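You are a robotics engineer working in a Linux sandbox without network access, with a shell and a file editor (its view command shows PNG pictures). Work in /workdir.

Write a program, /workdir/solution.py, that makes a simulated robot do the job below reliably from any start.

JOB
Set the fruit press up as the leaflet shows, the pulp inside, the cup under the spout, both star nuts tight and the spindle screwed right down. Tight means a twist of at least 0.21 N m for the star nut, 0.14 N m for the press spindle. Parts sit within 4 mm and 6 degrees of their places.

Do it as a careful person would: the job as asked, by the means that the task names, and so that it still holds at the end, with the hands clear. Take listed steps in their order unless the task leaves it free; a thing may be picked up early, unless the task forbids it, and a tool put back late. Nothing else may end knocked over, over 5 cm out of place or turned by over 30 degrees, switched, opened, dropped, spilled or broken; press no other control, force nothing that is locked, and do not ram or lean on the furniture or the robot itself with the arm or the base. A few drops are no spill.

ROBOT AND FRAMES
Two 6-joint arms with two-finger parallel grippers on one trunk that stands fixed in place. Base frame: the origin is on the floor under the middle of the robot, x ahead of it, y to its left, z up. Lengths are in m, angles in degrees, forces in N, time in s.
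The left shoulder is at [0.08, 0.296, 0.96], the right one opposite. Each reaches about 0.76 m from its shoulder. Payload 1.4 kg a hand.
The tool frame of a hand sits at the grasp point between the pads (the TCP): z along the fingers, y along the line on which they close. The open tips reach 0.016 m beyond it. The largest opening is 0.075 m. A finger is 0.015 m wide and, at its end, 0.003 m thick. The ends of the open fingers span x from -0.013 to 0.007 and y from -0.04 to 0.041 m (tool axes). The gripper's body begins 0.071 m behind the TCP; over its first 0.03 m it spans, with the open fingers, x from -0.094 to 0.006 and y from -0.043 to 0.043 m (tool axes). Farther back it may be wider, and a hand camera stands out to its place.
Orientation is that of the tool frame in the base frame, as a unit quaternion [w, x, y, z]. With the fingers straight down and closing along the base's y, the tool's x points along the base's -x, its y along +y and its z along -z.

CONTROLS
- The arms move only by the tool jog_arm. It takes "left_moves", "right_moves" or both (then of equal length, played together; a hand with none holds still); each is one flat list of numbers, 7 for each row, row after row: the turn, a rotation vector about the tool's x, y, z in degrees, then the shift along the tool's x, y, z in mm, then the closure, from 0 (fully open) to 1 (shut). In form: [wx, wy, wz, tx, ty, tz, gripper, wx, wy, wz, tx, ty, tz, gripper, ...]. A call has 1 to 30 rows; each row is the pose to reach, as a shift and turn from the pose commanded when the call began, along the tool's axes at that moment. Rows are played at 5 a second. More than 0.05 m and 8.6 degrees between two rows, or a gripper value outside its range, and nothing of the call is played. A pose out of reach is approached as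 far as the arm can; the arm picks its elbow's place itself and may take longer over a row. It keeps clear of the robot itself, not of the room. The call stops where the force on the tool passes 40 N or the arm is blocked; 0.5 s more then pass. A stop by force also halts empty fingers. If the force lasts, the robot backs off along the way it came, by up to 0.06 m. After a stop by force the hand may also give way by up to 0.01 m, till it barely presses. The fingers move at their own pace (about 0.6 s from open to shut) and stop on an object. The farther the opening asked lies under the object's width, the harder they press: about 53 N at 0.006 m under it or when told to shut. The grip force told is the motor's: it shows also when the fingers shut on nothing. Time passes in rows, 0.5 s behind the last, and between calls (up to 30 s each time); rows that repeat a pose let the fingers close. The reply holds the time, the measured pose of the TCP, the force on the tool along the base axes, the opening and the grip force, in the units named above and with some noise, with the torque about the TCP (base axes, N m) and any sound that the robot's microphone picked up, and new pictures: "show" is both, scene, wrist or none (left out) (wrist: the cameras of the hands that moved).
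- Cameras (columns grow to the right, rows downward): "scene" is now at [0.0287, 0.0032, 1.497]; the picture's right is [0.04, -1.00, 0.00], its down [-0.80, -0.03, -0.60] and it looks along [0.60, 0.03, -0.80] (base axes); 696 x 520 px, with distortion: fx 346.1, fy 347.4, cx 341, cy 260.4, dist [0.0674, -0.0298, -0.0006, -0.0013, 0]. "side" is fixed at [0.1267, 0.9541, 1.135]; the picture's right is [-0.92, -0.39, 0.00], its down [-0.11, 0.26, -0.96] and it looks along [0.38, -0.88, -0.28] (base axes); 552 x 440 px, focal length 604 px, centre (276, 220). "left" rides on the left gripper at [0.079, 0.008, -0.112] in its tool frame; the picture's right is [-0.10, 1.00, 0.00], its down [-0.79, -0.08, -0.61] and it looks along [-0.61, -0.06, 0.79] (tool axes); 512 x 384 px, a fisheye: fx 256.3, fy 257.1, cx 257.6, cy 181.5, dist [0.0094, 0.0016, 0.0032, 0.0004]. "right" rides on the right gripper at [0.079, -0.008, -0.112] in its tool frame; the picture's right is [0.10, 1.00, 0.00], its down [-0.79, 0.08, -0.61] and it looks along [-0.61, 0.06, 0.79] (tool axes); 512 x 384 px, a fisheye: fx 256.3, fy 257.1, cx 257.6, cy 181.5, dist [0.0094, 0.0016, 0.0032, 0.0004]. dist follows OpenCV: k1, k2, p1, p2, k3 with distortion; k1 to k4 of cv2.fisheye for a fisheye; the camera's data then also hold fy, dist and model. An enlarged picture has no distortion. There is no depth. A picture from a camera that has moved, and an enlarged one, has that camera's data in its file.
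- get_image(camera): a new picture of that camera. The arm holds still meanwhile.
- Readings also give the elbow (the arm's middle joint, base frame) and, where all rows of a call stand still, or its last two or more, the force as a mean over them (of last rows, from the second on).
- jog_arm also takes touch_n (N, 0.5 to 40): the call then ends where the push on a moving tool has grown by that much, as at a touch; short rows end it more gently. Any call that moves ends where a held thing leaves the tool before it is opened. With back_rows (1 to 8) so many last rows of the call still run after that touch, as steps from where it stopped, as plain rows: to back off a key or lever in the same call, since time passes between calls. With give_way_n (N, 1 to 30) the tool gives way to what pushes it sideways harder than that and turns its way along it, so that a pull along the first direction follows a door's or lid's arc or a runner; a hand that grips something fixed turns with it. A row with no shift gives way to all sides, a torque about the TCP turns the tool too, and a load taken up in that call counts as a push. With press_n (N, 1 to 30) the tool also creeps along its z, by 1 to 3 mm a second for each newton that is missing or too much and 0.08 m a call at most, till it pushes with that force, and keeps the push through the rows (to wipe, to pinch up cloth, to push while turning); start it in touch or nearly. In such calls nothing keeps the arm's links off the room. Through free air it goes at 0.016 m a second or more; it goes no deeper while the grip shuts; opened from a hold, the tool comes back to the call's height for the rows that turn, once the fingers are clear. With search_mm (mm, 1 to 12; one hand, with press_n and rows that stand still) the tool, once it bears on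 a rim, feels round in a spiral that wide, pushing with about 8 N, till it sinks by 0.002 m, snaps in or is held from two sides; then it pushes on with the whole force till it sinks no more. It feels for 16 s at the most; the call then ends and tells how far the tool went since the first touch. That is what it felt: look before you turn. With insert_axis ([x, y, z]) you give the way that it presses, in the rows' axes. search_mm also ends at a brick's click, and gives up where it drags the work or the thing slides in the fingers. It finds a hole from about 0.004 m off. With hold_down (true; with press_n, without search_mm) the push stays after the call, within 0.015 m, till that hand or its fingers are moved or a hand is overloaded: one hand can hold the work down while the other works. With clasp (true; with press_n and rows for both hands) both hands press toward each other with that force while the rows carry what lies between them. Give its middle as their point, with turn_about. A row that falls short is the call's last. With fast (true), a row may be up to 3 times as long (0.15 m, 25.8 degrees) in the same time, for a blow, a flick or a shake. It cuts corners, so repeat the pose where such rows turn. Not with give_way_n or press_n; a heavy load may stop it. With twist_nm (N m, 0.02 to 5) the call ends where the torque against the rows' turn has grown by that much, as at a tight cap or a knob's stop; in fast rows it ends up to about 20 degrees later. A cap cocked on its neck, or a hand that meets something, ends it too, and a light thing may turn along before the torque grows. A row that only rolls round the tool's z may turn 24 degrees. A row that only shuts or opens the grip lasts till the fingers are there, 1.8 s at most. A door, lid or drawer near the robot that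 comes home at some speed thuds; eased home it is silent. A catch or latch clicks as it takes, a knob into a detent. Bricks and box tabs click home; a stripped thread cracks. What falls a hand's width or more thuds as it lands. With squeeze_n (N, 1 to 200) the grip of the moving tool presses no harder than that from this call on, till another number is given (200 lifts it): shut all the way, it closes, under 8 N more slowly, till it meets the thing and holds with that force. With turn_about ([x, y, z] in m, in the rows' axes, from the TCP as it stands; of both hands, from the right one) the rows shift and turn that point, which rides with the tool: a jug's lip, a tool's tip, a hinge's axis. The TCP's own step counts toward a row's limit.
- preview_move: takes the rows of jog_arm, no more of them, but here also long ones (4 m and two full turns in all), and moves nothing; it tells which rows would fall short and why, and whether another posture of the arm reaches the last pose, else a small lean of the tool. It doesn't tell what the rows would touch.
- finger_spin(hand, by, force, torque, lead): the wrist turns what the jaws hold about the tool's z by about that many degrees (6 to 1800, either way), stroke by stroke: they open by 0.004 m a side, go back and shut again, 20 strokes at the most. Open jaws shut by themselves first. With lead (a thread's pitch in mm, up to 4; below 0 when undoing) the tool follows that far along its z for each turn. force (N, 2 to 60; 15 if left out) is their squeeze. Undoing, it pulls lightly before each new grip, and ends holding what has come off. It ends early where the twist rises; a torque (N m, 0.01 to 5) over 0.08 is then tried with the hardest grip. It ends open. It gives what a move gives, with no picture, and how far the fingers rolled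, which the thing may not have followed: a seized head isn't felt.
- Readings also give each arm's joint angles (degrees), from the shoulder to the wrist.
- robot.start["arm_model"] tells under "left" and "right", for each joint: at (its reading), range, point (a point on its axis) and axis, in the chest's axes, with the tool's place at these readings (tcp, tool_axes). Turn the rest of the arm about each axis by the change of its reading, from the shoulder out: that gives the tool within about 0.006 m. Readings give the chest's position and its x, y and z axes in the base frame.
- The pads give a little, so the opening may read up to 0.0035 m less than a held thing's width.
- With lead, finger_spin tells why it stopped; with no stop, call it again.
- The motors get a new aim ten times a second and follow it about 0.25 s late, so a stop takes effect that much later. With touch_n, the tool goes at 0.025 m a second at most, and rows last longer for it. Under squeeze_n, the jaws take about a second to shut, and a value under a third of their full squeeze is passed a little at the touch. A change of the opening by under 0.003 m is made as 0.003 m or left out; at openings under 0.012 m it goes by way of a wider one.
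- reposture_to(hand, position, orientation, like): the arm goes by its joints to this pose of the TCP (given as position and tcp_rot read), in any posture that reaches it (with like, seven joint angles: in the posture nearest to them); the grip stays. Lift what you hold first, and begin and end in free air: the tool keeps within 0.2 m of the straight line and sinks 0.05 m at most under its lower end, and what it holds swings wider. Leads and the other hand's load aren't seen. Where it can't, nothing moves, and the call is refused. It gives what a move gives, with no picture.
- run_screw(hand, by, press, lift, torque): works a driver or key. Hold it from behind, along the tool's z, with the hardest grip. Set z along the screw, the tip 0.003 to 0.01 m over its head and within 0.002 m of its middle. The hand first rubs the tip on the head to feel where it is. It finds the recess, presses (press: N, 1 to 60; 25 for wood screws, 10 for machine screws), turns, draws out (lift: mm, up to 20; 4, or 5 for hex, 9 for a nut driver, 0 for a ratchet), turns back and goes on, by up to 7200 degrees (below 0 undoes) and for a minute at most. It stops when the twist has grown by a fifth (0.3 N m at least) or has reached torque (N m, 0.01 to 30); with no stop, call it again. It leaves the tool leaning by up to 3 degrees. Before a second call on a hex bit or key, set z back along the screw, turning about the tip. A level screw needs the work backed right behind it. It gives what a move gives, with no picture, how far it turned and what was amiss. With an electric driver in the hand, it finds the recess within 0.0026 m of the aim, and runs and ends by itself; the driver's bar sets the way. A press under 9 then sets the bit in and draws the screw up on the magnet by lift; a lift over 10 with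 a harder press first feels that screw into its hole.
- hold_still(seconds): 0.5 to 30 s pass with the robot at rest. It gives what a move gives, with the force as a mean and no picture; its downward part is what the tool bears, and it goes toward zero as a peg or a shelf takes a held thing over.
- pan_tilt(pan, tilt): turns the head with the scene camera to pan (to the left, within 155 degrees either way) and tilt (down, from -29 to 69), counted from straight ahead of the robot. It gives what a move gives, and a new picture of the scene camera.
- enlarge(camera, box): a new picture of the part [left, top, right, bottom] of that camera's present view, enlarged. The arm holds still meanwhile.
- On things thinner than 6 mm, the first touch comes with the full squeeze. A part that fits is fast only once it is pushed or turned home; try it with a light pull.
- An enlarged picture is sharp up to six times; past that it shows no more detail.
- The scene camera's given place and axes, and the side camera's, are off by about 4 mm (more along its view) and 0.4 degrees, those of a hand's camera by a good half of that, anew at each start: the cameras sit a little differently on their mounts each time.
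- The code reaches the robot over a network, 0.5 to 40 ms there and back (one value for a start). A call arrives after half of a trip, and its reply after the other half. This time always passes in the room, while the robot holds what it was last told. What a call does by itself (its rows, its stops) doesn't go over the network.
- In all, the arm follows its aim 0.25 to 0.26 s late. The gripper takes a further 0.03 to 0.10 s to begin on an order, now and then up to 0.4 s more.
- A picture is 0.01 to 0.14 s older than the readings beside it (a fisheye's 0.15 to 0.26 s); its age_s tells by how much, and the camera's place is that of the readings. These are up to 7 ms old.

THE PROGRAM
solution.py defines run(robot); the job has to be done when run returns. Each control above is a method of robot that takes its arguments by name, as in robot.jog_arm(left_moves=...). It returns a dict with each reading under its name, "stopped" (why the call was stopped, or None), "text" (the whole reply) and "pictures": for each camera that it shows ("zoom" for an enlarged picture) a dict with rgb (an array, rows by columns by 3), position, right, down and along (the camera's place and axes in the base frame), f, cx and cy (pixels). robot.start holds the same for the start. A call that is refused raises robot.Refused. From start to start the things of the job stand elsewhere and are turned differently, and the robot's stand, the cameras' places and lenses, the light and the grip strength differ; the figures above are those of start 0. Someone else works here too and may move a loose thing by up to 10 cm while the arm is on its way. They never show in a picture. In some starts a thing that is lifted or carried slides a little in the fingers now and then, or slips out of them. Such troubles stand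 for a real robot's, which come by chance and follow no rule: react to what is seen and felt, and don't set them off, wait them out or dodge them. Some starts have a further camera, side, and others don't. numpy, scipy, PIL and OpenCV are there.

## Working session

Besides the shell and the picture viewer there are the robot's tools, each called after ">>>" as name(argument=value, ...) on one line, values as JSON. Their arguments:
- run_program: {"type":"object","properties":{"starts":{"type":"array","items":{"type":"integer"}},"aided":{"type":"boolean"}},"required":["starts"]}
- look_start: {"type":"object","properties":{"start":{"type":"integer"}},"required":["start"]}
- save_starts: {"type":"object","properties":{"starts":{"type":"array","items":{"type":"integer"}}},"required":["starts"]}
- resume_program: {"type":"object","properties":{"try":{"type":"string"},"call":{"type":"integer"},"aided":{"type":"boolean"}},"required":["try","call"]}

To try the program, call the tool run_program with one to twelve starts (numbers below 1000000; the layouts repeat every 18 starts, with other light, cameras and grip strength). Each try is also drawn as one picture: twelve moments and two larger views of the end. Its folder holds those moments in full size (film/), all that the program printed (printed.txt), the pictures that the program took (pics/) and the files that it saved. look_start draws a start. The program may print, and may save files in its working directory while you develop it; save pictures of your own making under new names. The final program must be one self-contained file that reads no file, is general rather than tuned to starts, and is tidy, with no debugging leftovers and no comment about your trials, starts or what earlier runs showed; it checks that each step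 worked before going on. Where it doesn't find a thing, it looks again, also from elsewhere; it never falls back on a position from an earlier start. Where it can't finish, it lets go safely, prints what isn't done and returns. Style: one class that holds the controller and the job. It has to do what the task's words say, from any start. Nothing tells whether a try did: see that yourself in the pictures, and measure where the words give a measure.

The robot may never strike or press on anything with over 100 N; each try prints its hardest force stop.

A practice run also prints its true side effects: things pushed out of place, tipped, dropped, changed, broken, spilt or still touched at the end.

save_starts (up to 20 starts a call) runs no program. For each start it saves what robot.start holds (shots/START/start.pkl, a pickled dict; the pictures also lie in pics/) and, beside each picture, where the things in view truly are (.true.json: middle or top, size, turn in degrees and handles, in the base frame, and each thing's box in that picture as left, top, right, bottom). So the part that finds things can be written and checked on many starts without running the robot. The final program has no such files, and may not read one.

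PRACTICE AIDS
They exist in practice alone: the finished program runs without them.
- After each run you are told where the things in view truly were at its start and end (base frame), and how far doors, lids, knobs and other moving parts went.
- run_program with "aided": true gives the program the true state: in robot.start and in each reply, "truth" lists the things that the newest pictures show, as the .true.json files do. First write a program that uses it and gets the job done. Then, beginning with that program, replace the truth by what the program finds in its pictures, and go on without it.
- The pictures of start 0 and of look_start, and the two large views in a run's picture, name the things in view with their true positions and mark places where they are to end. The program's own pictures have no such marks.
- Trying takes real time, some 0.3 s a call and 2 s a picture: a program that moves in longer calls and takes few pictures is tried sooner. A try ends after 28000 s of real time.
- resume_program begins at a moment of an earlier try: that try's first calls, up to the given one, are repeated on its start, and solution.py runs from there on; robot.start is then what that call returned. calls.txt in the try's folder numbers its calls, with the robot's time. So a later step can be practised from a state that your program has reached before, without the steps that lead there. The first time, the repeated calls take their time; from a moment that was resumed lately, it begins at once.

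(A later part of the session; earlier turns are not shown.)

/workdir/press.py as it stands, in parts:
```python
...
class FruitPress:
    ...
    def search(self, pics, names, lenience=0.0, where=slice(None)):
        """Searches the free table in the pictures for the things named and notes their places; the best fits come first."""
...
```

```bash
cd /workdir && cat src/h_*.py src/i_*.py
```

```text
    # ------------------------------------------------------------ choosing grips

    def fallen(self, name):
        return kind_of(name) in FALLEN_GRIPS and name in self.place and lean(self.place[name]) > 45

    def turnings(self, name):
        """The turns that make no difference to a thing."""
        ends = [np.eye(4), END_OVER_END] if kind_of(name) == "stave" and self.fallen(name) else [np.eye(4)]
        return np.array([end @ spun(2, a) for end in ends for a in np.arange(0, 360, self.shape_of(name)["period"] or 15)])

    def efforts(self, h, tools, openings, skip=(), grace=0.0):
        """How awkward each way is, from near limits and near things; infinite where it cannot be gone.

        tools holds the tool's frames as [way, stop], and openings the jaws' opening on each way; grace eases the margins.
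        """
        Q = self.joints_at(h, tools)
        room = self.room_in_joints(h, Q).min(1) - 2 + grace
        clear = np.where(room > 0, NO_GAP, 0)
        for stop, opening in itertools.product(range(Q.shape[1]), set(openings)):
            ways = np.flatnonzero((clear > 0) & (openings == opening))
            if len(ways):
                clear[ways] = np.minimum(clear[ways], self.clearance(h, Q[ways, stop], opening, skip, fine=True) + 2 * grace * MM)
        return np.where(clear > 0, 3 / (room.clip(0) + 0.5) + 3 / (clear.clip(0) / MM + 0.5), np.inf)

    def holds(self, h, name, options, stops, skip=(), grace=0.0):
        """For each grip the least effort of holding the thing at all the frames stops, and the turn that gives it."""
        turnings, poses = self.turnings(name), np.array([g["pose"] for g in options])
        tools = np.array(stops)[None, None] @ turnings[None, :, None] @ poses[:, None, None]
        openings = np.repeat([g["opening"] for g in options], len(turnings))
        effort = self.efforts(h, tools.reshape(-1, len(stops), 4, 4), openings, skip, grace).reshape(len(options), -1)
        return effort.min(1), turnings[effort.argmin(1)]

    def ways_to_take(self, h, name):
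        """The grips with which the hand can take the thing from where it is."""
        T, options = self.place[name], (FALLEN_GRIPS if self.fallen(name) else GRIPS)[kind_of(name)]
        effort, turn = self.holds(h, name, options, [T, raised(T, HOVER / 2), raised(T, HOVER)])
        return [{"name": name, "hand": h, "grip": g, "take": t, "effort": e + g["cost"]}
                for g, e, t in zip(options, effort, turn) if e < np.inf]

    def ways_to_put(self, h, name, target, options, grace=0.0):
        """For each grip the easiest way to put the thing in its place, or None."""
        best = [None] * len(options)
        for approach, drop in itertools.product(target["approaches"], target["drops"]) if options else ():
            corners = np.array([*approach, *{(x, 0, drop): x for x in (target["slide"], 0)}], float)
            stops = [self.beside(target, p) for p in (*corners[::-1], *(corners[1:] + corners[:-1]) / 2)]
            effort, turn = self.holds(h, name, options, stops, [name], grace)
            for i, e in enumerate(effort + 0.06 * drop):
                if e < (best[i]["effort"] if best[i] else np.inf):
                    best[i] = {"effort": e, "put": turn[i], "approach": approach, "drop": drop}
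        return best

    def way_to_put_held(self, target):
        grip = {"pose": inv(self.held["grip"]), "opening": self.held["opening"]}
        return self.ways_to_put(self.held["hand"], self.held["name"], target, [grip], 1.5)[0]

    def target_frame(self, target):
        return target["pose"] if target.get("loose") else self.place["base"] @ target["pose"]

    def beside(self, target, offset):
        """The target's frame shifted by so many millimetres: along its own axes on the press, along the room's on the table."""
        return shift(*offset) @ target["pose"] if target.get("loose") else self.target_frame(target) @ shift(*offset)

    def takes(self, *names):
        """For each hand the easiest way to take one of these like things with each grip."""
        ways = {h: sorted((way for name in names for way in self.ways_to_take(h, name)), key=lambda way: -way["effort"]) for h in HANDS}
        return {h: list({id(way["grip"]): way for way in ways[h]}.values()) for h in HANDS}

    def easiest(self, name, takes, target):
        """The easiest of the takes whose grip also puts the thing in its place, with the way to do so; or None."""
        plans = [{**take, **put, "effort": take["effort"] + put["effort"]} for h, ways in takes.items()
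                 for take, put in zip(ways, self.ways_to_put(h, name, target, [way["grip"] for way in ways])) if put]
        return min(plans, key=lambda plan: plan["effort"], default=None)

    def free_slots(self):
        return [slot for slot in SLOTS if not any(np.allclose(slot["pose"], T) for T in self.seated.values())]

    def spots(self, name):
        """Places where a thing can be set down for a while: free slots for a stave, and the free table away from its edges."""
        yield from self.free_slots() if kind_of(name) == "stave" else ()
        rim, body = cv2.convexHull(self.ground[:, :2].astype(np.float32)), self.bounds(name, self.rests(name)[0])
        room = 0.04 + np.linalg.norm((body - body.mean(0))[:, :2], axis=1).max()
        for x, y, yaw in self.random.uniform((0.26, -0.48, 0), (0.56, 0.48, 360), (1500, 3)):
            T = flat(x, y, self.table, yaw) @ frame(-body.mean(0) * [1, 1, 0])
            if cv2.pointPolygonTest(rim, (x, y), True) > room and all(
                    distance(self.shape_of(n)["solids"], apply(inv(B) @ T, body)).min() > 0.025 for n, B in self.place.items() if n != name):
                yield dict(seat(T @ self.rests(name)[0], 0, 2.5, from_above(HOVER)), loose=True)

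    def choose(self, name, target):
        """The plan for a thing's next move and where that ends: at the target, or at a spot where it is gripped anew."""
        here, takes = self.place[name], self.takes(name)
        plan = self.easiest(name, takes, target)
        best = (plan["effort"] if plan else np.inf, plan, target)
        for count, spot in enumerate(itertools.islice(self.spots(name), 100)):
            if best[0] < EASY + count / 5:
                break
            first = spot is not target and self.easiest(name, takes, spot)
            if first:
                self.place[name] = self.target_frame(spot)
                then = self.easiest(name, self.takes(name), target)
                self.place[name] = here
                best = min(best, ((first["effort"] + then["effort"]) * 0.7 + 2 if then else np.inf, first, spot), key=lambda b: b[0])
        if best[0] == np.inf:
            raise RuntimeError(f"no grip takes the {name} to its place")
        return best[1:]

    def slot_order(self):
        """The free slots in an order that leaves room for the fingers: worked out backward, the easiest one last."""
        slots, order, takes = self.free_slots(), [], self.takes(*self.racked)
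        for h in HANDS:
            efforts = {id(way["grip"]): way["effort"] for way in takes[h]}
            takes[h] = [{"grip": g, "effort": min(3.0, efforts.get(id(g), 3.0))} for g in GRIPS["stave"]]
        self.place.update({f"stave{100 + k}": self.target_frame(slot) for k, slot in enumerate(slots)})

        def effort(k):
            return (self.easiest(f"stave{100 + k}", takes, slots[k]) or {"effort": np.inf})["effort"]

        while len(order) < len(slots):
            order.append(min(set(range(len(slots))) - set(order), key=effort))
            del self.place[f"stave{100 + order[-1]}"]
        return [slots[k] for k in order[::-1]]

    # ------------------------------------------------------------ taking and putting

    def close(self, h, squeeze):
        """Shuts the jaws until they stand still; gives their gap."""
        self.opening[h] = 0.0
        for _ in range(6):
            before = self.gap(h)
            self.send(h, [self.aim[h]] * 2, squeeze_n=squeeze)
            if self.last[h + "_grasp_force"] > 0.6 * min(squeeze, 30) or abs(self.gap(h) - before) < 0.2:
                break
        return self.gap(h)

    def grasp(self, h, grip, squeeze):
        """Shuts the jaws. Tells whether they hold something as wide as the grip expects; if not, they open again."""
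        if max(-5, -0.7 * grip["width"]) < self.close(h, squeeze) - grip["width"] < 4.5:
            return True
        self.set_opening(h, grip["opening"])
        return False

    def lose(self, name, why):
        """Gives up a thing's place, so that it will be looked for."""
        self.trace(name, self.place[name])
        self.forget(name)
        raise RuntimeError(f"the {name} {why}")

    def look_at(self, h, name):
        """Measures a thing with the hand's camera. Tells whether it is where it was thought to be."""
        whole = self.whole(name)
        pic = self.picture(h, np.vstack([self.bounds(name, margin=0.025), self.bounds(whole)]))
        if name in self.seated:
            self.sight_base(pic)
        T, share = self.measure(pic, whole, self.place[whole], doubt((5, 5, 2), (0.4, 0.4, 2)) / (1 + 8 * (name in self.seated)))
        if share > 0.45:
            self.put(whole, T)
        return share > 0.45

    def take(self, name, plan, stop):
        """Takes a thing up as planned, in order to bring it to stop."""
        h, grip = plan["hand"], plan["grip"]

        def goal():
            return self.place[name] @ plan["take"] @ grip["pose"]

        self.opening[h] = grip["opening"]
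        self.go(h, self.joints_at(h, raised(goal(), HOVER)))
        if not self.look_at(h, name):
            self.lose(self.whole(name), "is not where it was")
        self.glide(h, raised(goal(), HOVER - 12), rest=0)
        self.glide(h, goal(), 9)
        self.settle(h, goal() @ shift(*PAD), spread((1.5, 1.5, 1.2), 2), shift(*PAD))
        off = inv(self.tool(h) @ shift(*PAD)) @ goal() @ shift(*PAD)
        if not self.grasp(h, grip, SQUEEZE.get(kind_of(name), 40)):
            self.lose(name, "is not between the fingers")
        held_at = shift(*PAD) @ frame(off[:3, 3] * [1, 0, 1], rot(rotvec(off) * [0, 1, 0])) @ inv(grip["pose"] @ shift(*PAD))
        self.held = {"name": name, "hand": h, "weight": WEIGHT.get(kind_of(name), 0.3), "gap": self.gap(h), "opening": grip["opening"],
                     "wobble": grip["wobble"], "grip": held_at, "first grip": held_at, "stops": [stop, stop]}
        self.trace(name, self.place[name])
        self.forget(name)
        self.glide(h, raised(self.tool(h), HOVER), 10, rest=0, free=False)

    def held_frame(self):
        return self.tool(self.held["hand"]) @ self.held["grip"]

    def picture_with_press(self, h, name, T):
        return self.picture(h, np.vstack([self.bounds(name, T, 0.008), apply(self.place["base"], around(0.062, RING_TOP * MM))]))

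    def look_in_hand(self, target, scale=1.0):
        """Measures the held thing, and the press if that is where it goes, in one picture.

        A thing that does not fit where it was last seen, within a doubt of this scale, may have slid in the fingers.
        """
        h, name, wobble = self.held["hand"], self.held["name"], self.held["wobble"]
        if target.get("loose"):
            pic = self.picture(h, self.bounds(name, self.held_frame(), 0.008))
        else:
            pic = self.picture_with_press(h, name, self.held_frame())
            if not self.sight_base(pic) and not self.sight_base(self.picture(h, self.bounds("base"))):
                raise RuntimeError("the press is not where it was")
            pic["frame"] = self.camera_at(pic, self.cal)
        tool, least = self.tool(h), 0.4
        for grip, mm, deg in ((self.held["grip"], scale * np.array([1.5, 1.0, 1.5]), scale * np.array([wobble, 2.5, 0.8])),
                              (self.held["first grip"], (5, 1, 5), (2 * wobble, 8, 1))):
            T, share = self.measure(pic, name, tool @ grip, doubt(mm, deg, tool, apply(tool, grip[:3, 3]) - apply(tool, PAD * MM)))
            if share > least:
                self.held["grip"], least = inv(tool) @ T, share + 0.05
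            if share > 0.7:
                break

    def seen_inside(self, home, entry):
        """Tells whether a picture shows the held thing within its guide, which ends at the frame home."""
        pic = self.picture_with_press(self.held["hand"], self.held["name"], self.held_frame())
        base, met = self.measure(pic, "base", self.place["base"], doubt(2, 0.5))
        T, share = self.measure(pic, self.held["name"], self.held_frame(), doubt((1, 1, 2), 1.5))
        off = gap_to(home, self.place["base"] @ inv(base) @ T)[:3] / MM
        return min(met, share) > 0.4 and off[2] < entry - 3 and norm(off[:2]) < 2.5

    def lower(self, target):
        """Brings the held thing into its place."""
        h, name, plan = self.held["hand"], self.held["name"], self.way_to_put_held(target)
        if not plan:
            raise RuntimeError(f"the {name} cannot be put down as it is held")
        out, entry, inside = target["slide"], target["entry"], max(plan["drop"], target["entry"] - 6)

        def part_at(*offset):
            return self.beside(target, offset) @ plan["put"]

        def tool_at(*offset):
            return part_at(*offset) @ inv(self.held["grip"])

        def sinks_to(z, slack):
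            self.glide(h, tool_at(out, 0, z), 4, free=False, press=0.5)
            short = (self.held_frame()[2, 3] - part_at(out, 0, z)[2, 3]) / MM
            return short < 5 if target.get("loose") else short < slack or self.seen_inside(part_at(out, 0, 0), entry)

        tolerance = spread((target["play"], target["play"], 1.2), (1.2, 1.2, 1.5 if self.shape_of(name)["period"] else 20))
        self.go(h, self.joints_at(h, tool_at(*plan["approach"][0])))
        self.look_in_hand(target)
        for offset in plan["approach"][1:]:
            self.glide(h, tool_at(*offset), 7, rest=0)
        self.trace(name, self.target_frame(target))
        for attempt in range(5):
            self.glide(h, tool_at(out, 0, entry + 3), 7)
            self.look_in_hand(target, 0.4 + 0.3 * min(attempt, 2))
            self.settle(h, part_at(out, 0, entry + 3), tolerance, self.held["grip"])
            entered = sinks_to(inside, 1.8)
            if not entered and attempt:
                circle = [tool_at(*p) for p in around(1.0 + 0.6 * attempt, inside - 2, (out, 0), 10)]
                self.play(h, self.joints_at(h, circle), free=False, press=1.0)
                entered = sinks_to(inside, 1.8)
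            if entered and (inside == plan["drop"] or sinks_to(plan["drop"], 2.5)):
                if out:
                    self.glide(h, tool_at(-1.5, 0, 0), 3, free=False, press=0.5)
                return
            self.loosen_base()
        raise RuntimeError(f"the {name} does not go in")

    def release(self, T):
        """Lets the held thing go, which then is expected at T, and draws the hand back."""
        h, name, opening = self.held["hand"], self.held["name"], self.held["opening"]
        self.place[name], self.held = T, None
        self.set_opening(h, opening)
        self.withdraw(h)

    def withdraw(self, h, height=30):
        """Takes the hand straight up, or back along its fingers where that leaves more room."""
        T = self.tool(h)
        ways = [raised(T, height), raised(T, height / 2) @ shift(z=-height / 2), T @ shift(z=-height), raised(T, height / 3), T]
        for goal in ways:
            path = self.line_to(h, goal, 9)
            clear = self.clearance(h, [self.joints(h), *path], self.opening[h] or self.gap(h), carried=self.carried(h))
            if self.room_in_joints(h, path).min() > 0 and clear[1:].min() > min(clear[0], 0) - 1.5 * MM:
                self.play(h, path, 3)
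                return

    def is_at(self, name, target):
        return norm(gap_to(self.place[name], self.target_frame(target))[:3]) < 3.5 * MM and lean(self.place[name]) < 5

    def sits(self, h, name, target):
        """Looks whether a thing just let go is in its place."""
        pic = self.picture_with_press(h, name, self.place[name])
        self.loosen_base()
        self.sight_base(pic)
        return self.sight(pic, name, self.target_frame(target), 0.45) and self.is_at(name, target)

    def note_seated(self, name, target):
        self.seated[name] = target["pose"]
        self.put_base(self.place["base"])

    def put_down(self):
        """Brings the held thing to the stop that it was taken for; when that has failed twice, to a free spot."""
        h, name = self.held["hand"], self.held["name"]
        spots = (spot for spot in itertools.islice(self.spots(name), 100) if spot.get("loose") and self.way_to_put_held(spot))
        stop = self.held["stops"].pop() if self.held["stops"] else next(spots, None)
        if stop is None:
            raise RuntimeError(f"there is no room to put the {name} down")
        self.lower(stop)
        self.release(self.target_frame(stop))
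        if not stop.get("loose"):
            if not self.sits(h, name, stop):
                self.forget(name)
                raise RuntimeError(f"the {name} is not seen in its place")
            self.note_seated(name, stop)
```

```bash
cd /workdir && cat src/j_*.py src/k_*.py dev.py
```

```text
    # ------------------------------------------------------------ screwing

    def sweep(self, name):
        """The hand and grip that can turn a seated thing farthest, and the turns at which their stroke begins and ends."""
        yaws, best = np.arange(360, 0, -7.5), (-np.inf,)
        turnings = np.array([spun(2, a) for a in yaws])
        top = self.place[name]
        stops = np.array([top, raised(top, THREADS[kind_of(name)][0] - self.seated[name][2, 3] / MM), raised(top, 22)])
        for h, grip in itertools.product(HANDS, GRIPS[kind_of(name)][4:15]):
            tools, openings = stops[None] @ turnings[:, None] @ grip["pose"], np.full(len(yaws), grip["opening"])
            free = np.tile(self.efforts(h, tools[:, :2], openings, [name]) < 1.3, 2)
            entries = np.tile(self.efforts(h, tools[:, 2:], openings, [name]), 2)
            for first in np.flatnonzero(free[:len(yaws)]):
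                n = min(np.argmin(free[first:]), 25)
                entry = np.argmin(entries[first:first + n])
                if n > 4 and entries[first + entry] < 2:
                    best = max(best, (n - 12 * grip["cost"], h, grip, yaws[first] - 7.5 * np.array([0, entry, n - 1])), key=lambda b: b[0])
        if len(best) == 1:
            raise RuntimeError(f"the {name} cannot be reached for turning")
        return best[1:]

    def twist(self, h, name):
        """The torque about a thing's axis with which the motors turn it clockwise, their friction included."""
        lever = self.tool(h)[:3, 3] - self.place[name][:3, 3]
        return self.last[h + "_ft_torque"][2] + np.cross(lever, self.last[h + "_force"])[2]

    def sink(self, name, z):
        """Notes the height of a screwed part."""
        self.seated[name] = frame((*self.seated[name][:2, 3], max(z, THREADS[kind_of(name)][0]) * MM))
        self.put_base(self.place["base"])

    def sight_screw(self, h, name):
        """Measures the press anew and gives the height of the screwed part, if it is seen."""
        self.loosen_base()
        pic = self.picture(h, self.bounds(name, margin=0.05))
        if not self.sight_base(pic):
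            raise RuntimeError("the press is not where it was")
        T, share = self.measure(pic, name, self.place[name], doubt((0.3, 0.3, 2), 0.5))
        return (T[2, 3] - self.table) / MM if share > 0.4 else None

    def screw(self, name):
        """Runs a nut or the spindle down, stroke by stroke with a light grip, and then tightens it."""
        end, pitch, torque = THREADS[kind_of(name)]
        h, grip, (first, entry, last) = self.sweep(name)
        lead = pitch * (first - last) / 360

        def height():
            return self.seated[name][2, 3] / MM

        def tool_at(yaw):
            return self.place[name] @ spun(2, yaw) @ grip["pose"]

        def swing(to, lead=0.0, rest=3, **options):
            start = entry + wrap(heading((inv(self.place[name]) @ self.tool(h))[:3, 1]) - 90 - entry)
            steps = np.linspace(0, 1, int(abs(to - start) / (12.1 if options.get("fast") else 7.6)) + 2)[1:]
            tools = [raised(tool_at(start + (to - start) * t), -lead * t) for t in steps]
            return self.play(h, self.joints_at(h, tools), rest, **options)

        def grasp(squeeze):
            if not self.grasp(h, grip, squeeze):
                self.lose(name, "is not between the fingers")

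        def tighten():
            swing(first, fast=True)
            swing(first - 12)
            friction, yaw, twists = max(0.12, self.twist(h, name)), first - 12, [0.0]
            grasp(60)
            while yaw > max(last, first - (50 if max(twists) > 0.12 else 26)) and np.mean(twists[-2:]) < torque:
                yaw -= float(np.clip((torque - twists[-1]) / 0.12, 1, 3))
                self.play(h, [self.joints_at(h, tool_at(yaw))], 2, free=False)
                twists.append(self.twist(h, name) - friction)
            swing(yaw + 4, rest=1, free=False)
            self.set_opening(h, grip["opening"])
            return np.mean(twists[-2:]) >= torque or np.mean(twists[-4:]) >= 0.8 * torque

        self.opening[h] = grip["opening"]
        self.go(h, self.joints_at(h, raised(tool_at(entry), 22)))
        self.sight_screw(h, name)
        self.glide(h, tool_at(entry), 6, rest=0)
        for stroke in range(math.ceil(2 * (height() - end + 3) / lead)):
            swing(first, fast=True)
            if stroke % 4 == 3:
                self.sink(name, (height() + (self.sight_screw(h, name) or height())) / 2)
            self.settle(h, tool_at(first) @ shift(*PAD), spread((3, 3, 1.8), 3), shift(*PAD), 2)
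            grasp(18)
            manner = {"twist_nm": 0.1} if height() - lead < end + 1.5 else {"fast": True}
            free = swing(last, lead, 1, free=False, press=1.0, **manner)
            self.set_opening(h, grip["opening"])
            self.sink(name, height() - lead * free)
            if not free and tighten():
                break
        else:
            raise RuntimeError(f"the {name} does not get tight")
        swing(entry, fast=True)
        self.glide(h, raised(tool_at(entry), 22), 7)
        if (self.sight_screw(h, name) or end) > end + 3:
            raise RuntimeError(f"the {name} is stuck before it is right down")
        self.sink(name, end)

    # ------------------------------------------------------------ the job

    def draw_back(self):
        """Takes the hands out of whatever they are in, and parks them."""
        for h in HANDS:
            if not self.parked(h):
                if not self.carried(h) and self.opening[h] == 0:
                    self.set_opening(h, min(self.gap(h) + 14, FULL_OPENING))
                self.withdraw(h, 40)
                self.park(h)

    def persist(self, attempt, *args):
        """Repeats an attempt until it tells that it is done; after a mishap the hands draw back and the press is measured anew."""
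        troubled = False
        for _ in range(TRIES):
            try:
                if troubled:
                    self.draw_back()
                    self.find_base()
                troubled = False
                if attempt(*args):
                    return
            except RuntimeError as trouble:
                print(f"Trying again: {trouble}.")
                troubled = True
        raise RuntimeError("too many attempts have failed")

    def sits_on(self, name, target):
        return name in self.seated and np.allclose(self.seated[name][:2, 3], target["pose"][:2, 3])

    def advance(self, name, target):
        """Takes a thing one move nearer to the target, and screws it down if it has a thread. Tells whether that is done."""
        if not self.held and not self.sits_on(name, target):
            if self.whole(name) not in self.place:
                self.find(self.whole(name))
            if self.is_at(name, target):
                self.note_seated(name, target)
            else:
                self.take(name, *self.choose(name, target))
        if self.held:
            self.put_down()
        if self.sits_on(name, target) and kind_of(name) in THREADS:
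            self.screw(name)
        return self.sits_on(name, target)

    def prepare(self):
        if not self.racked:
            self.survey()
        for h in HANDS:
            self.calibrate(h)
        if "rack" not in self.place:
            self.find("rack")
        return True

    def fit_staves(self):
        for slot in self.slot_order():
            plan = self.easiest("stave", self.takes(*self.racked), slot)
            self.persist(self.advance, plan["name"] if plan else next(iter(self.racked)), slot)

    def fit_spindle(self):
        """The spindle's heading needs a closer look than the head's before a grip is chosen."""
        self.forget("spindle")
        self.persist(self.advance, "spindle", SEATS["spindle"])

    def steps(self):
        def fitting(name, target=None):
            return functools.partial(self.persist, self.advance, name, target or SEATS[name])

        return [("finding the parts", functools.partial(self.persist, self.prepare)), ("the strainer", fitting("strainer")),
                ("the pulp", fitting("parcel")), ("the staves", self.fit_staves), ("the hoop", fitting("hoop")),
                ("the pressing plate", fitting("plate")), ("the cross beam", fitting("beam")),
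                ("the first star nut", fitting("nut0", STUDS[0])), ("the second star nut", fitting("nut1", STUDS[1])),
                ("the spindle", self.fit_spindle), ("the cup", fitting("cup"))]

    def let_go(self):
        """Sets down what is held and takes the hands away."""
        self.draw_back()
        if self.held:
            self.held["stops"] = []
            self.put_down()
            self.draw_back()

    def run(self):
        steps = self.steps()
        try:
            while steps:
                steps[0][1]()
                steps.pop(0)
        except Exception as trouble:
            print(f"Stopped: {trouble}. Not done: {', '.join(name for name, _ in steps)}.")
        else:
            print("The press is set up.")
        try:
            self.let_go()
        except Exception as trouble:
            print(f"The hands are not clear: {trouble}.")


def run(robot):
    FruitPress(robot).run()
import os
os.environ['OPENBLAS_NUM_THREADS']='1'
import sys,pickle,time,faulthandler,traceback; sys.path.insert(0,'/workdir')
import press
from press import *
cv2.setNumThreads(1)
np.set_printoptions(suppress=True,linewidth=200,precision=2)
D=np.degrees; RAD=np.radians; U1=spread(1,1)
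def watchdog(sec): faulthandler.dump_traceback_later(sec,exit=True,file=open('watchdog.txt','w'))
def slim(p): return {k:v for k,v in p.items() if not isinstance(k,tuple) and k!='colours'}
class Counting:
    def __init__(s,robot,n=0): s._r=robot; s.start=robot.start; s.Refused=robot.Refused; s.n=n
    def __getattr__(s,k):
        f=getattr(s._r,k)
        def g(**kw):
            s.n+=1; return f(**kw)
        return g
def f1(v): return ' '.join('%.1f'%x for x in np.ravel(v))
_bf=press.best_fit; SH=[0]
def _best(*a):
    r=_bf(*a); SH[0]=r[1]; return r
press.best_fit=_best
class Dev(FruitPress):
    """logs everything"""
    LOG=None; pics=[]
    def log(s,*a): print('[%d %.0fs]'%(s.robot.n,s.last['t']),*a,file=Dev.LOG)
    def picture(s,c,P=None):
        p=super().picture(c,P); p['n']=s.robot.n; return p
    def keep(s,pic,tag,model,T,prior,bl):
        E=seen_edges(pic,model,T,bl); pic.setdefault('marks',[]).append(pixels(pic,apply(T,E[:,:3])))
        im=pic['rgb'][:,:,::-1].copy()
        for U,c in zip(pic['marks'],[(255,255,0),(0,255,0),(255,0,255)]*5):
            for u in U-.5: cv2.circle(im,(int(u[0]*8),int(u[1]*8)),6,c,-1,cv2.LINE_AA,3)
        os.makedirs('fit',exist_ok=True); cv2.imwrite('fit/%04d.jpg'%pic.get('n',0),im)
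        pickle.dump((slim(pic),tag,model,prior,T,bl),open('fit/%04d_%s.pkl'%(pic.get('n',0),tag),'wb'))
    def sight_base(s,pic,*a,**k):
        e,_=s.apparent_base(pic,s.cal); f0=pic['frame']; b0=s.place['base']; ok=super().sight_base(pic,*a,**k)
        s.log('  base',pic['camera'],ok,'share %.2f'%SH[0],'moved',f1(gap_to(e,f0@inv(pic['frame'])@s.place['base'])/U1),'| base',f1(gap_to(b0,s.place['base'])[[0,1,2,5]]/U1[[0,1,2,5]]))
        s.keep(pic,'base',s.model_of('base'),s.place['base'],e,s.blockers(pic,*s.parts_of('base'))); return ok
    def measure(s,pic,name,prior,cov,*a,**k):
        T,sh=super().measure(pic,name,prior,cov,*a,**k); s.log('  measure',name,'%.2f'%sh,f1(gap_to(prior,T)/U1))
        s.keep(pic,name,s.model_of(name),T,(prior,cov),s.blockers(pic,*s.parts_of(name))); return T,sh
    def glide(s,h,T,*a,**k):
        pt=s.held['grip'] if s.held else np.eye(4); d=gap_to(s.tool(h),T); ok=super().glide(h,T,*a,**k)
        if k.get('rest',3): s.log('  glide',f1(d[:3]*1e3),'err',f1(gap_to(T@pt,s.tool(h)@pt)/U1),'F',f1(s.last[h+'_force']),s.last['stopped'] or '')
        return ok
    def settle(s,h,goal,tol,point=np.eye(4),*a,**k):
        n=s.robot.n; e=gap_to(goal,s.tool(h)@point)/U1; ok=super().settle(h,goal,tol,point,*a,**k); s.robot.n>n and s.log('  settle',ok,s.robot.n-n,f1(e),'->',f1(gap_to(goal,s.tool(h)@point)/U1)); return ok
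    def close(s,h,sq):
        n=s.robot.n; g=super().close(h,sq); s.log('  close',s.robot.n-n,'gap %.1f'%g,s.last[h+'_grasp_force']); return g
    def note(s,r):
        if r.get('stopped') or 'ound' in r.get('text','').replace('round',''): s.log('  !!',r.get('stopped'),[l for l in r.get('text','').split('\n') if 'ound' in l][:2])
        return super().note(r)
    def save(s,tag):
        d={k:v for k,v in s.__dict__.items() if k!='robot'}; d['lens']={c:slim(p) for c,p in s.lens.items()}
        os.makedirs('ck',exist_ok=True); pickle.dump((d,s.robot.n),open(f'ck/{tag}.pkl','wb')); s.log('CHECKPOINT',tag,'cpu %.0f'%time.process_time())
def boot(robot,cls,ck=None,sec=3000):
    watchdog(sec); Dev.LOG=open('log.txt','w',buffering=1)
    if not ck: return cls(Counting(robot))
    d,n=pickle.load(open('/workdir/runs/'+ck,'rb')); j=cls.__new__(cls); j.__dict__.update(d); j.robot=Counting(robot,n); j.shapes.update(SHAPES); j.__dict__.update({k:v for k,v in dict(traces={},last_drop=None,adrift=set()).items() if k not in d}); return j
def tilt_of(g): return round(math.degrees(math.atan2(np.hypot(*g['pose'][:2,2]),-g['pose'][2,2])))
def say(p): return f"{p['hand']} tilt {tilt_of(p['grip'])} w {p['grip']['width']} drop {p['drop']} via {p['approach'][0]} effort {p['effort']:.1f}"
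def _twist(s,h,name):
    M=FruitPress.twist(s,h,name)
    if getattr(s,'_tn',0)!=s.robot.n: s._tn=s.robot.n; s.log('  twist %.2f'%M,'yaw %.1f'%heading((inv(s.place[name])@s.tool(h))[:3,1]),'off',f1(apply(inv(s.place[name])@s.tool(h),PAD*MM)*1e3),'gap %.1f'%s.gap(h))
    return M
Dev.twist=_twist
def _ss(s,h,name):
    z=FruitPress.sight_screw(s,h,name); s.log('  screw seen',z,'counted %.1f'%(s.seated[name][2,3]/MM)); return z
Dev.sight_screw=_ss
def _sw(s,name):
    r=FruitPress.sweep(s,name); s.log('sweep',name,r[0],tilt_of(r[1]),r[2]); return r
Dev.sweep=_sw
def _wrap(fn,fmt):
    def w(s,*a,**k):
        r=getattr(FruitPress,fn)(s,*a,**k); s.log(fmt(s,r,*a,**k)); return r
    setattr(Dev,fn,w)
def slotno(t): return next((f'slot{i}' for i,x in enumerate(SLOTS) if x is t),'spot' if t.get('loose') else 'seat')
_wrap('choose',lambda s,r,name,t:f"CHOOSE {name} -> {slotno(r[1])} {say(r[0])} at {f1(s.place[name][:2,3]*1e3)}")
_wrap('sits',lambda s,r,h,name,t:f"SITS {name} {r}")
_wrap('seen_inside',lambda s,r,*a:f"  seen_inside {r}")
_wrap('sight',lambda s,r,pic,name,*a:f"  sight {pic['camera']} {name} {r}")
_wrap('find',lambda s,r,name:f"FOUND {name} {f1(s.place[name][:3,3]*1e3)} lean {lean(s.place[name]):.0f}")
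_wrap('survey',lambda s,r:"SURVEY "+' '.join(f"{n}({s.place[n][0,3]*1e3:.0f},{s.place[n][1,3]*1e3:.0f})" if n in s.place else n+'(??)' for n in ('base',*LOOSE))+f" yaw {heading(s.place['base'][:3,0]):.0f}")
def _print(*a):
    print(*a); e=sys.exc_info()[1]; print('PRINT',*a,traceback.format_exc()[-900:] if e and not isinstance(e,RuntimeError) else '',file=Dev.LOG)
press.print=_print
def _persist(s,attempt,*a):
    if a and a[0] in s.seated and kind_of(a[0]) in THREADS and a[0] in getattr(s,'finished',()): return
    if not a and s.calibrated==set(HANDS): return
    if a and a[0] in s.seated and kind_of(a[0]) not in THREADS: return
    FruitPress.persist(s,attempt,*a); s.finished=(*getattr(s,'finished',()),*a[:1]); s.save('%02d'%len(s.seated))
    if len(s.seated)>=getattr(s,'stop_at',99): raise KeyboardInterrupt
Dev.persist=_persist
def _fs(s):
    if 'spindle' not in s.seated: s.forget('spindle')
    s.persist(s.advance,'spindle',SEATS['spindle'])
Dev.fit_spindle=_fs
def _fst(s):
    if s.racked: FruitPress.fit_staves(s)
Dev.fit_staves=_fst
_wrap('inspect',lambda s,r,name,p,*a:f"inspect {name} {f1(p[:2]*1e3)} {r} "+(f1(s.place[name][:3,3]*1e3) if r else ''))
_wrap('fix_aim',lambda s,r,h:f'  fix_aim {s.adrift}')
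def go_on(j,last=99):
    j.stop_at=last
    if not hasattr(j,'finished'): j.finished=tuple(j.seated)
    try: j.run(); j.log('END cpu %.0f'%time.process_time())
    except KeyboardInterrupt: j.log('STOP')
    except Exception as e: j.log('FAILED',traceback.format_exc()[-900:])
    try: j.overview(0,56); j.picture('scene',j.bounds('base',margin=.04))
    except Exception: pass
```

```bash
cd /workdir && grep -c . runs/023_start*/log.txt; grep -n "PRINT" runs/023_start25/log.txt | head -40
```

```text
runs/023_start19/log.txt:577
runs/023_start20/log.txt:559
runs/023_start21/log.txt:627
runs/023_start22/log.txt:567
runs/023_start23/log.txt:898
runs/023_start24/log.txt:601
runs/023_start25/log.txt:620
runs/023_start26/log.txt:639
runs/023_start27/log.txt:347
runs/023_start28/log.txt:320
runs/023_start29/log.txt:744
runs/023_start30/log.txt:550
114:PRINT Trying again: the stave5 does not go in. 
202:PRINT Trying again: the stave6 does not go in. 
208:PRINT Trying again: the arm is blocked. 
263:PRINT Trying again: the stave7 is not between the fingers. 
420:PRINT Trying again: the stave9 does not go in. 
530:PRINT Trying again: the stave3 does not go in. 
571:PRINT Trying again: the rack is not where it was. 
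582:PRINT Trying again: the arm is blocked. 
588:PRINT Trying again: the arm is blocked. 
594:PRINT Trying again: the arm is blocked. 
600:PRINT Trying again: the arm is blocked. 
606:PRINT Trying again: the arm is blocked. 
612:PRINT Trying again: the arm is blocked. 
618:PRINT Trying again: the arm is blocked. 
619:PRINT Stopped: too many attempts have failed. Not done: the staves, the hoop, the pressing plate, the cross beam, the first star nut, the second star nut, the spindle, the cup. 
```

```bash
cd /workdir && awk '/CHOOSE stave/{n++} n>=1' runs/023_start22/log.txt | grep -n "does not go in" ; grep -n "does not go in" runs/023_start22/log.txt; L=$(grep -n "does not go in" runs/023_start22/log.txt | head -1 | cut -d: -f1); sed -n "$((L-62)),$((L+30))p" runs/023_start22/log.txt | cut -c1-150
```

```text
115:PRINT Trying again: the stave0 does not go in. 
165:PRINT Trying again: the stave0 does not go in. 
[136 329s] CHOOSE stave0 -> slot4 left tilt 6 w 9 drop 0 via (0, 28, 36) effort 0.8 at 314.3 414.8
[138 335s]   measure rack 0.77 0.5 -0.9 0.1 -0.2 0.2 -0.3
[140 339s]   glide 1.7 0.7 -31.5 err -1.1 -0.8 -0.0 -0.1 0.1 -0.2 F 0.2 0.8 3.6 
[141 340s]   close 1 gap 8.1 39.6
[144 348s]   base left True share 0.74 moved -0.2 -0.3 0.3 0.0 0.0 0.0 | base 0.1 -0.0 0.0 -0.0
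[144 348s]   measure stave0 0.81 -0.6 -0.7 -0.4 -0.2 0.1 -0.1
[146 352s]   glide -0.2 1.6 -8.1 err -0.0 -1.3 1.6 -0.1 -0.1 -0.1 F 0.0 -1.1 2.1 
[147 352s]   base left True share 0.66 moved -0.4 -0.3 -0.1 -0.0 0.0 -0.0 | base -0.1 -0.0 0.1 0.0
[147 352s]   measure stave0 0.91 0.2 -1.0 0.0 -0.5 0.1 0.1
[151 358s]   settle True 4 0.6 -2.1 1.6 -0.6 -0.0 -0.0 -> 0.5 0.4 -0.2 -0.0 -0.2 -1.4
[152 360s]   glide -0.2 -0.5 -8.8 err 0.3 -1.3 3.8 -0.4 -0.0 -0.4 F 1.5 -0.9 5.6 
[153 360s]   measure base 0.65 0.3 -0.5 0.6 0.3 0.3 -0.0
[153 360s]   measure stave0 0.84 0.2 0.1 -0.5 -0.4 0.2 -1.0
[153 360s]   seen_inside False
[154 362s]   glide -0.3 0.7 5.2 err 0.9 -0.0 0.3 -0.0 -0.2 -0.2 F -0.6 1.1 -3.6 
[155 362s]   base left True share 0.70 moved -0.0 0.2 0.1 0.0 0.0 -0.0 | base 0.0 0.1 -0.0 -0.0
[155 362s]   measure stave0 0.89 -1.1 -1.2 0.0 -1.0 0.6 0.2
[160 370s]   settle True 5 -0.2 -1.4 0.2 -1.0 0.4 0.1 -> -0.3 -0.2 -0.2 -0.8 0.2 -1.3
[161 372s]   glide 0.0 -1.0 -8.8 err 1.3 1.5 5.7 -0.2 0.1 0.3 F 5.6 -1.2 7.8 
[162 372s]   measure base 0.66 0.3 -0.3 -0.3 0.1 0.1 0.1
[162 372s]   measure stave0 0.96 0.1 -0.0 -0.7 -0.5 0.3 0.1
[162 372s]   seen_inside False
[164 376s]   glide -0.5 -1.0 -4.7 err 1.1 0.8 5.0 0.1 -0.4 0.1 F -2.0 1.5 4.6 
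[165 376s]   measure base 0.69 -0.1 -1.2 -1.1 0.0 0.1 0.1
[165 376s]   measure stave0 0.96 0.2 -0.1 -0.8 -0.4 0.3 -0.0
[165 376s]   seen_inside False
[166 378s]   glide -0.4 -0.6 4.0 err 0.0 -0.0 -0.1 0.1 0.2 -0.0 F -10.1 3.5 -1.5 
[167 378s]   base left True share 0.70 moved -0.4 -0.6 -0.1 -0.0 0.0 0.0 | base -0.1 -0.2 0.0 0.0
[167 378s]   measure stave0 0.96 -0.3 -1.1 -0.3 -1.0 0.5 -0.0
[170 383s]   settle True 3 -0.0 -0.7 -0.3 -0.9 0.6 -0.1 -> 0.2 -0.4 -0.1 -0.5 0.3 -1.0
[171 385s]   glide -0.6 -0.3 -8.9 err 0.3 -0.2 5.4 -0.2 -0.2 -0.1 F 8.8 -1.5 3.2 
[172 385s]   measure base 0.72 0.3 0.3 -0.1 0.0 0.1 0.1
[172 385s]   measure stave0 0.89 -0.2 0.1 -0.2 -0.1 0.1 -0.0
[172 385s]   seen_inside False
[174 389s]   glide 0.4 0.3 -4.3 err 0.6 -0.7 5.0 -0.1 -0.4 -0.1 F -11.2 4.2 0.0 
[175 389s]   measure base 0.70 0.6 -0.5 -0.1 0.3 0.2 0.0
[175 389s]   measure stave0 0.91 -0.2 0.1 -0.3 -0.1 0.1 0.0
[175 389s]   seen_inside False
[176 391s]   glide 0.0 0.6 4.0 err 0.0 0.5 -0.7 0.1 0.2 0.1 F -9.8 2.8 -2.2 
[177 391s]   base left True share 0.70 moved 0.3 -0.0 0.1 0.0 -0.0 0.0 | base 0.2 -0.0 -0.0 0.0
[177 391s]   measure stave0 0.89 0.1 0.3 -0.3 0.2 0.1 -0.2
[178 393s]   settle True 1 -0.2 0.8 -1.1 0.3 0.2 -0.1 -> -0.3 0.2 -0.8 0.1 0.3 0.5
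[179 395s]   glide -0.1 0.0 -8.2 err 0.2 0.1 4.4 0.1 0.0 0.1 F 7.2 -3.0 7.2 
[180 395s]   measure base 0.71 -0.2 0.1 -0.6 0.0 0.2 0.1
[180 395s]   measure stave0 0.91 -0.2 0.1 -0.2 -0.1 0.1 -0.0
[180 395s]   seen_inside False
[182 399s]   glide 0.4 0.2 -4.0 err 0.2 -0.2 4.9 -0.1 -0.0 -0.1 F -9.9 3.7 1.3 
[183 399s]   measure base 0.69 -0.1 0.3 -0.2 0.0 0.1 0.1
[183 399s]   measure stave0 0.95 -0.2 0.1 -0.1 -0.1 0.1 -0.0
[183 399s]   seen_inside False
[184 401s]   glide -0.1 0.1 4.1 err -0.8 -0.1 -1.2 -0.1 0.1 0.0 F -0.4 0.7 -4.5 
[185 401s]   base left True share 0.72 moved -0.3 0.2 0.2 0.0 0.0 -0.0 | base -0.1 0.1 0.0 -0.0
[185 401s]   measure stave0 0.84 -0.4 0.5 -0.0 0.1 0.2 -0.1
[189 408s]   settle True 4 -0.9 0.1 -1.4 -0.0 0.3 -0.1 -> 0.0 -0.3 1.1 -0.2 -0.0 0.0
[190 410s]   glide 0.0 0.1 -10.2 err -0.9 0.4 4.7 -0.0 0.0 0.1 F 3.1 0.1 7.0 
[191 410s]   measure base 0.71 0.1 0.1 -0.4 0.0 0.1 0.1
[191 410s]   measure stave0 1.00 0.2 -0.1 -0.3 -0.0 0.0 -0.0
[191 410s]   seen_inside False
[193 414s]   glide 1.8 0.4 -3.5 err -0.7 -0.4 5.0 0.0 -0.2 -0.2 F -10.2 2.8 0.8 
[194 414s]   measure base 0.72 0.2 -0.7 -0.2 -0.0 0.1 0.2
[194 414s]   measure stave0 0.88 0.2 -0.2 -0.2 0.0 -0.1 0.3
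[194 414s]   seen_inside False
PRINT Trying again: the stave0 does not go in. 
[198 422s]   base scene True share 0.83 moved -0.0 -0.2 -0.0 0.0 -0.0 -0.0 | base -0.3 -0.2 -0.1 -0.0
[200 427s]   base left True share 0.75 moved -0.3 -0.3 0.0 -0.0 0.0 0.0 | base -0.1 -0.0 0.0 0.0
[200 427s]   measure stave0 0.78 1.5 3.4 -0.3 2.2 -1.1 -0.1
[202 431s]   glide 2.4 -0.3 -5.9 err -2.3 0.2 0.8 0.1 0.4 -0.0 F 2.1 -0.7 2.7 
[203 431s]   base left True share 0.65 moved 0.4 -0.2 0.1 0.0 -0.0 0.0 | base 0.1 -0.0 -0.0 0.0
[203 431s]   measure stave0 0.81 0.3 -0.7 -0.0 -0.4 0.1 0.1
[205 434s]   settle True 2 -2.4 -0.4 0.7 -0.2 0.5 0.0 -> 0.2 -0.2 0.7 -0.2 -0.2 -1.0
[206 436s]   glide 0.1 -0.1 -9.7 err -0.5 0.2 -0.2 -0.1 0.1 0.0 F 0.2 0.0 3.3 
[207 438s]   glide 0.3 -0.3 -11.1 err -0.4 0.6 0.1 0.0 -0.0 0.0 F 0.1 0.4 3.6 
[210 442s]   base left True share 0.65 moved -0.3 0.2 0.0 0.0 0.0 0.0 | base -0.1 0.1 -0.0 0.0
[210 442s]   measure stave0 0.84 -0.5 0.2 -0.4 -0.3 0.5 -0.1
[210 442s]   sight left stave0 True
[210 442s] SITS stave0 True
[210 442s] CHECKPOINT 06 cpu 74
[210 442s] CHOOSE stave1 -> slot5 left tilt 24 w 9 drop 0 via (0, 28, 36) effort 0.8 at 311.2 378.3
[212 448s]   measure rack 0.71 -0.3 1.1 -1.2 0.1 0.1 -0.1
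[214 452s]   glide 1.7 0.6 -32.3 err -0.4 -0.1 -0.5 -0.0 0.3 -0.0 F 0.4 -1.3 3.5 
[215 453s]   close 1 gap 8.4 38.7
[219 463s]   base left True share 0.82 moved 0.7 0.4 -0.1 0.0 -0.0 -0.0 | base 0.1 0.1 0.1 0.0
[219 463s]   measure stave1 0.82 -0.2 -0.1 0.3 0.5 0.2 -0.5
[221 467s]   glide -0.6 -1.9 -7.5 err -1.2 1.4 -0.4 0.3 0.1 0.2 F 0.9 0.7 3.1 
[222 467s]   base left True share 0.67 moved -0.0 0.1 -0.2 0.0 -0.0 0.0 | base -0.0 0.0 -0.0 0.0
[222 467s]   measure stave1 0.74 -0.2 0.1 0.1 0.2 0.0 0.1
[224 470s]   settle True 2 -1.4 1.4 -0.1 0.4 0.1 0.3 -> -0.3 0.6 0.3 0.2 -0.5 -1.2
[225 472s]   glide 0.8 -0.3 -9.3 err -0.9 0.2 -0.5 0.1 0.0 -0.3 F 0.3 -0.7 2.8 
[226 474s]   glide 0.8 0.0 -10.8 err -0.7 0.4 -0.3 0.0 0.2 -0.1 F -0.8 0.1 3.8 
[229 478s]   base left True share 0.65 moved 0.8 0.4 -0.1 0.0 -0.0 0.0 | base 0.2 0.1 0.1 0.0
[229 478s]   measure stave1 0.80 -0.2 -0.7 2.6 0.7 0.2 -0.2
[229 478s]   sight left stave1 True
[229 478s] SITS stave1 True
```

```bash
cd /workdir && cat > tmp/stat.py <<'E'
import sys,re,glob,collections
tot=collections.defaultdict(list)
for f in sorted(glob.glob(f'/workdir/runs/{sys.argv[1]}_start*/log.txt')):
    cur=None; out=[]
    for l in open(f):
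        m=re.search(r'CHOOSE (\w+) -> (\w+) (\w+) tilt (\S+) w (\S+) drop (\S+) via (\(.*\)) effort (\S+)',l)
        if m: cur=dict(name=m[1],to=m[2],hand=m[3],tilt=m[4],w=m[5],drop=m[6],eff=m[8],n=0,call=l.split()[0][1:]); out.append(cur)
        if cur and 'seen_inside False' in l: cur['n']+=1
    for c in out: tot[c['name'].rstrip('0123456789'),c['w']].append(c['n'])
    print(f.split('/')[-2],' '.join(f"{c['name']}@{c['call']}:{c['to']}/{c['hand'][0]}{c['tilt']}/w{c['w']}/n{c['n']}" for c in out if c['n']>=int(sys.argv[2])))
for k,v in sorted(tot.items()): print(k,len(v),sorted(collections.Counter(v).items()))
E
python3 tmp/stat.py 023 2
```

```text
023_start19 stave0@196:slot3/l18/w9/n2
023_start20 strainer@32:seat/r49/w7.5/n2
023_start21 stave9@137:slot4/r30/w9/n2 stave1@172:slot7/r60/w9/n4 spindle@659:seat/l90/w52/n2
023_start22 stave0@136:slot4/l6/w9/n9 hoop@333:seat/r36/w15.5/n2
023_start23 stave3@166:slot7/l60/w9/n2 stave9@221:slot3/r18/w9/n9 stave7@386:slot8/r36/w9/n18 stave7@512:slot8/r30/w9/n2 spindle@872:seat/l90/w13/n18
023_start24 spindle@558:seat/l90/w13/n2
023_start25 stave5@71:slot4/r48/w24/n11 stave6@161:slot6/r48/w24/n9 stave7@300:slot3/r30/w9/n4 stave8@349:slot2/r60/w9/n2 stave9@381:slot7/l60/w9/n10 stave3@480:slot0/l48/w9/n13
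023_start26 beam@339:seat/l48/w30/n2 spindle@653:seat/l24/w52/n2
023_start27 stave5@122:slot7/r66/w9/n2
023_start28 
023_start29 stave1@166:slot3/r18/w9/n12 spindle@626:seat/l90/w13/n18 spindle@735:seat/l90/w13/n4
023_start30 stave2@138:slot2/r60/w9/n9 stave1@254:slot8/l24/w9/n5
('beam', '30') 9 [(0, 7), (1, 1), (2, 1)]
('cup', '3') 2 [(0, 2)]
('cup', '52') 4 [(0, 4)]
('hoop', '15.5') 13 [(0, 9), (1, 3), (2, 1)]
('nut', '29') 18 [(0, 18)]
('parcel', '59') 15 [(0, 15)]
('plate', '25.5') 9 [(0, 6), (1, 3)]
('spindle', '13') 8 [(0, 4), (2, 1), (4, 1), (18, 2)]
('spindle', '52') 11 [(0, 9), (2, 2)]
('stave', '24') 12 [(0, 9), (1, 1), (9, 1), (11, 1)]
('stave', '9') 104 [(0, 81), (1, 7), (2, 6), (4, 2), (5, 1), (9, 3), (10, 1), (12, 1), (13, 1), (18, 1)]
('strainer', '7.5') 14 [(0, 13), (2, 1)]
```

```bash
cd /workdir && sed -n '200,212p;255,266p;560,590p' runs/023_start25/log.txt | cut -c1-220; tail -n 12 runs/023_start25/calls.txt | cut -c1-300; ls runs/023_start25 | head
```

```text
[210 379s]   measure stave6 0.98 -0.3 0.2 0.0 0.0 0.2 0.0
[210 379s]   seen_inside False
PRINT Trying again: the stave6 does not go in. 
[213 388s]   fix_aim set()
[216 391s]   base scene True share 0.83 moved -0.2 -0.3 -0.1 -0.0 -0.0 -0.1 | base -0.4 -0.3 -0.1 -0.1
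[218 393s]   fix_aim set()
[220 394s]   fix_aim set()
[222 396s]   fix_aim set()
PRINT Trying again: the arm is blocked. 
[224 397s]   base scene True share 0.83 moved 0.0 -0.1 -0.0 -0.0 -0.0 -0.0 | base -0.1 -0.0 -0.0 -0.0
[226 401s]   measure stave6 0.94 -6.6 -0.3 0.8 -0.0 3.8 -0.0
[227 404s]   glide 0.2 1.4 -42.6 err -0.0 0.2 -0.7 -0.1 0.1 0.1 F 0.5 -0.2 3.3 
[228 404s]   measure stave6 0.94 -0.3 0.0 0.1 -0.0 0.2 -0.0
[280 483s]   sight right stave0 True
[280 483s] SITS stave0 True
[280 483s] CHECKPOINT 05 cpu 56
[280 483s] CHOOSE stave7 -> slot3 right tilt 30 w 9 drop 11 via (0, 28, 36) effort 3.3 at 391.7 141.1
[282 490s]   measure rack 0.65 -0.3 3.3 1.9 0.3 -0.1 0.6
[284 494s]   glide -1.6 -1.1 -34.0 err 8.6 9.1 17.5 2.8 -2.4 -0.0 F 3.8 3.3 8.6 
[289 502s]   settle False 5 8.9 9.5 17.8 2.8 -2.4 -0.0 -> 6.3 8.5 17.2 4.5 -2.6 -0.6
[290 503s]   close 1 gap 0.0 30.8
PRINT Trying again: the stave7 is not between the fingers. 
[294 513s]   fix_aim set()
[297 516s]   base scene True share 0.83 moved -0.7 0.3 -0.0 -0.0 -0.0 0.0 | base -0.8 0.3 -0.0 0.0
[299 517s]   base scene True share 0.81 moved 0.1 0.1 -0.0 -0.0 -0.0 0.0 | base 0.0 0.1 -0.0 0.0
[570 950s]   seen_inside False
[572 955s]   glide -0.0 -0.7 -0.6 err -0.1 0.1 0.4 0.0 -0.1 -0.3 F -9.0 6.5 -0.5 
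[573 956s]   glide 0.1 -0.1 -11.7 err -0.2 -0.2 -0.0 -0.1 -0.2 -0.2 F 0.5 0.2 3.8 
[576 960s]   base left True share 0.56 moved -0.3 -0.3 -0.0 -0.0 0.0 -0.0 | base -0.2 -0.1 0.0 -0.0
[576 960s]   measure stave3 0.90 -0.0 -0.3 0.2 -0.0 0.1 -0.7
[576 960s]   sight left stave3 True
[576 960s] SITS stave3 True
[576 960s] CHECKPOINT 10 cpu 94
[576 960s] CHOOSE stave2 -> slot8 right tilt 54 w 9 drop 0 via (0, 28, 36) effort 1.8 at 443.3 152.1
[580 971s]   fix_aim set()
[583 980s]   measure rack 0.19 -2.7 1.7 1.2 0.0 -0.0 0.8
PRINT Trying again: the rack is not where it was. 
[586 990s]   fix_aim set()
[589 992s]   base scene True share 0.78 moved 0.7 0.3 -0.0 -0.0 -0.0 0.1 | base 0.7 0.3 0.0 0.1
[591 993s]   base scene True share 0.79 moved 0.1 0.0 -0.0 -0.0 -0.0 0.0 | base 0.1 0.0 -0.0 0.0
[592 993s]   measure rack 0.89 0.4 -0.7 -0.5 -0.9 -0.2 0.2
[592 993s]   sight scene rack True
[592 993s] FOUND rack 418.2 146.2 736.3 lean 0
[592 993s] CHOOSE stave2 -> slot8 right tilt 54 w 9 drop 0 via (0, 28, 36) effort 1.8 at 443.6 151.6
[594 996s]   fix_aim set()
[596 998s]   fix_aim set()
[598 999s]   fix_aim set()
PRINT Trying again: the arm is blocked. 
[600 1000s]   base scene True share 0.80 moved 0.0 -0.0 -0.0 -0.0 -0.0 0.0 | base -0.0 0.0 -0.0 0.0
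[600 1000s] CHOOSE stave2 -> slot8 right tilt 54 w 9 drop 0 via (0, 28, 36) effort 1.8 at 443.6 151.6
[602 1003s]   fix_aim set()
[604 1004s]   fix_aim set()
[606 1006s]   fix_aim set()
PRINT Trying again: the arm is blocked. 
[608 1007s]   base scene True share 0.82 moved -0.2 -0.0 -0.0 -0.0 -0.0 0.0 | base -0.2 -0.0 -0.0 0.0
[608 1007s] CHOOSE stave2 -> slot8 right tilt 54 w 9 drop 0 via (0, 28, 36) effort 1.8 at 443.6 151.6
641 1038.0 s jog_arm
642 1039.5 s jog_arm
643 1040.5 s pan_tilt
644 1040.6 s enlarge
645 1042.3 s jog_arm
646 1043.0 s reposture_to
647 1043.9 s jog_arm
648 1044.7 s reposture_to
649 1045.6 s jog_arm
650 1046.3 s reposture_to
651 1047.3 s pan_tilt
652 1047.3 s enlarge
calls.txt
ck
film
film.png
fit
log.txt
pics
printed.txt
solution.py
watchdog.txt
```

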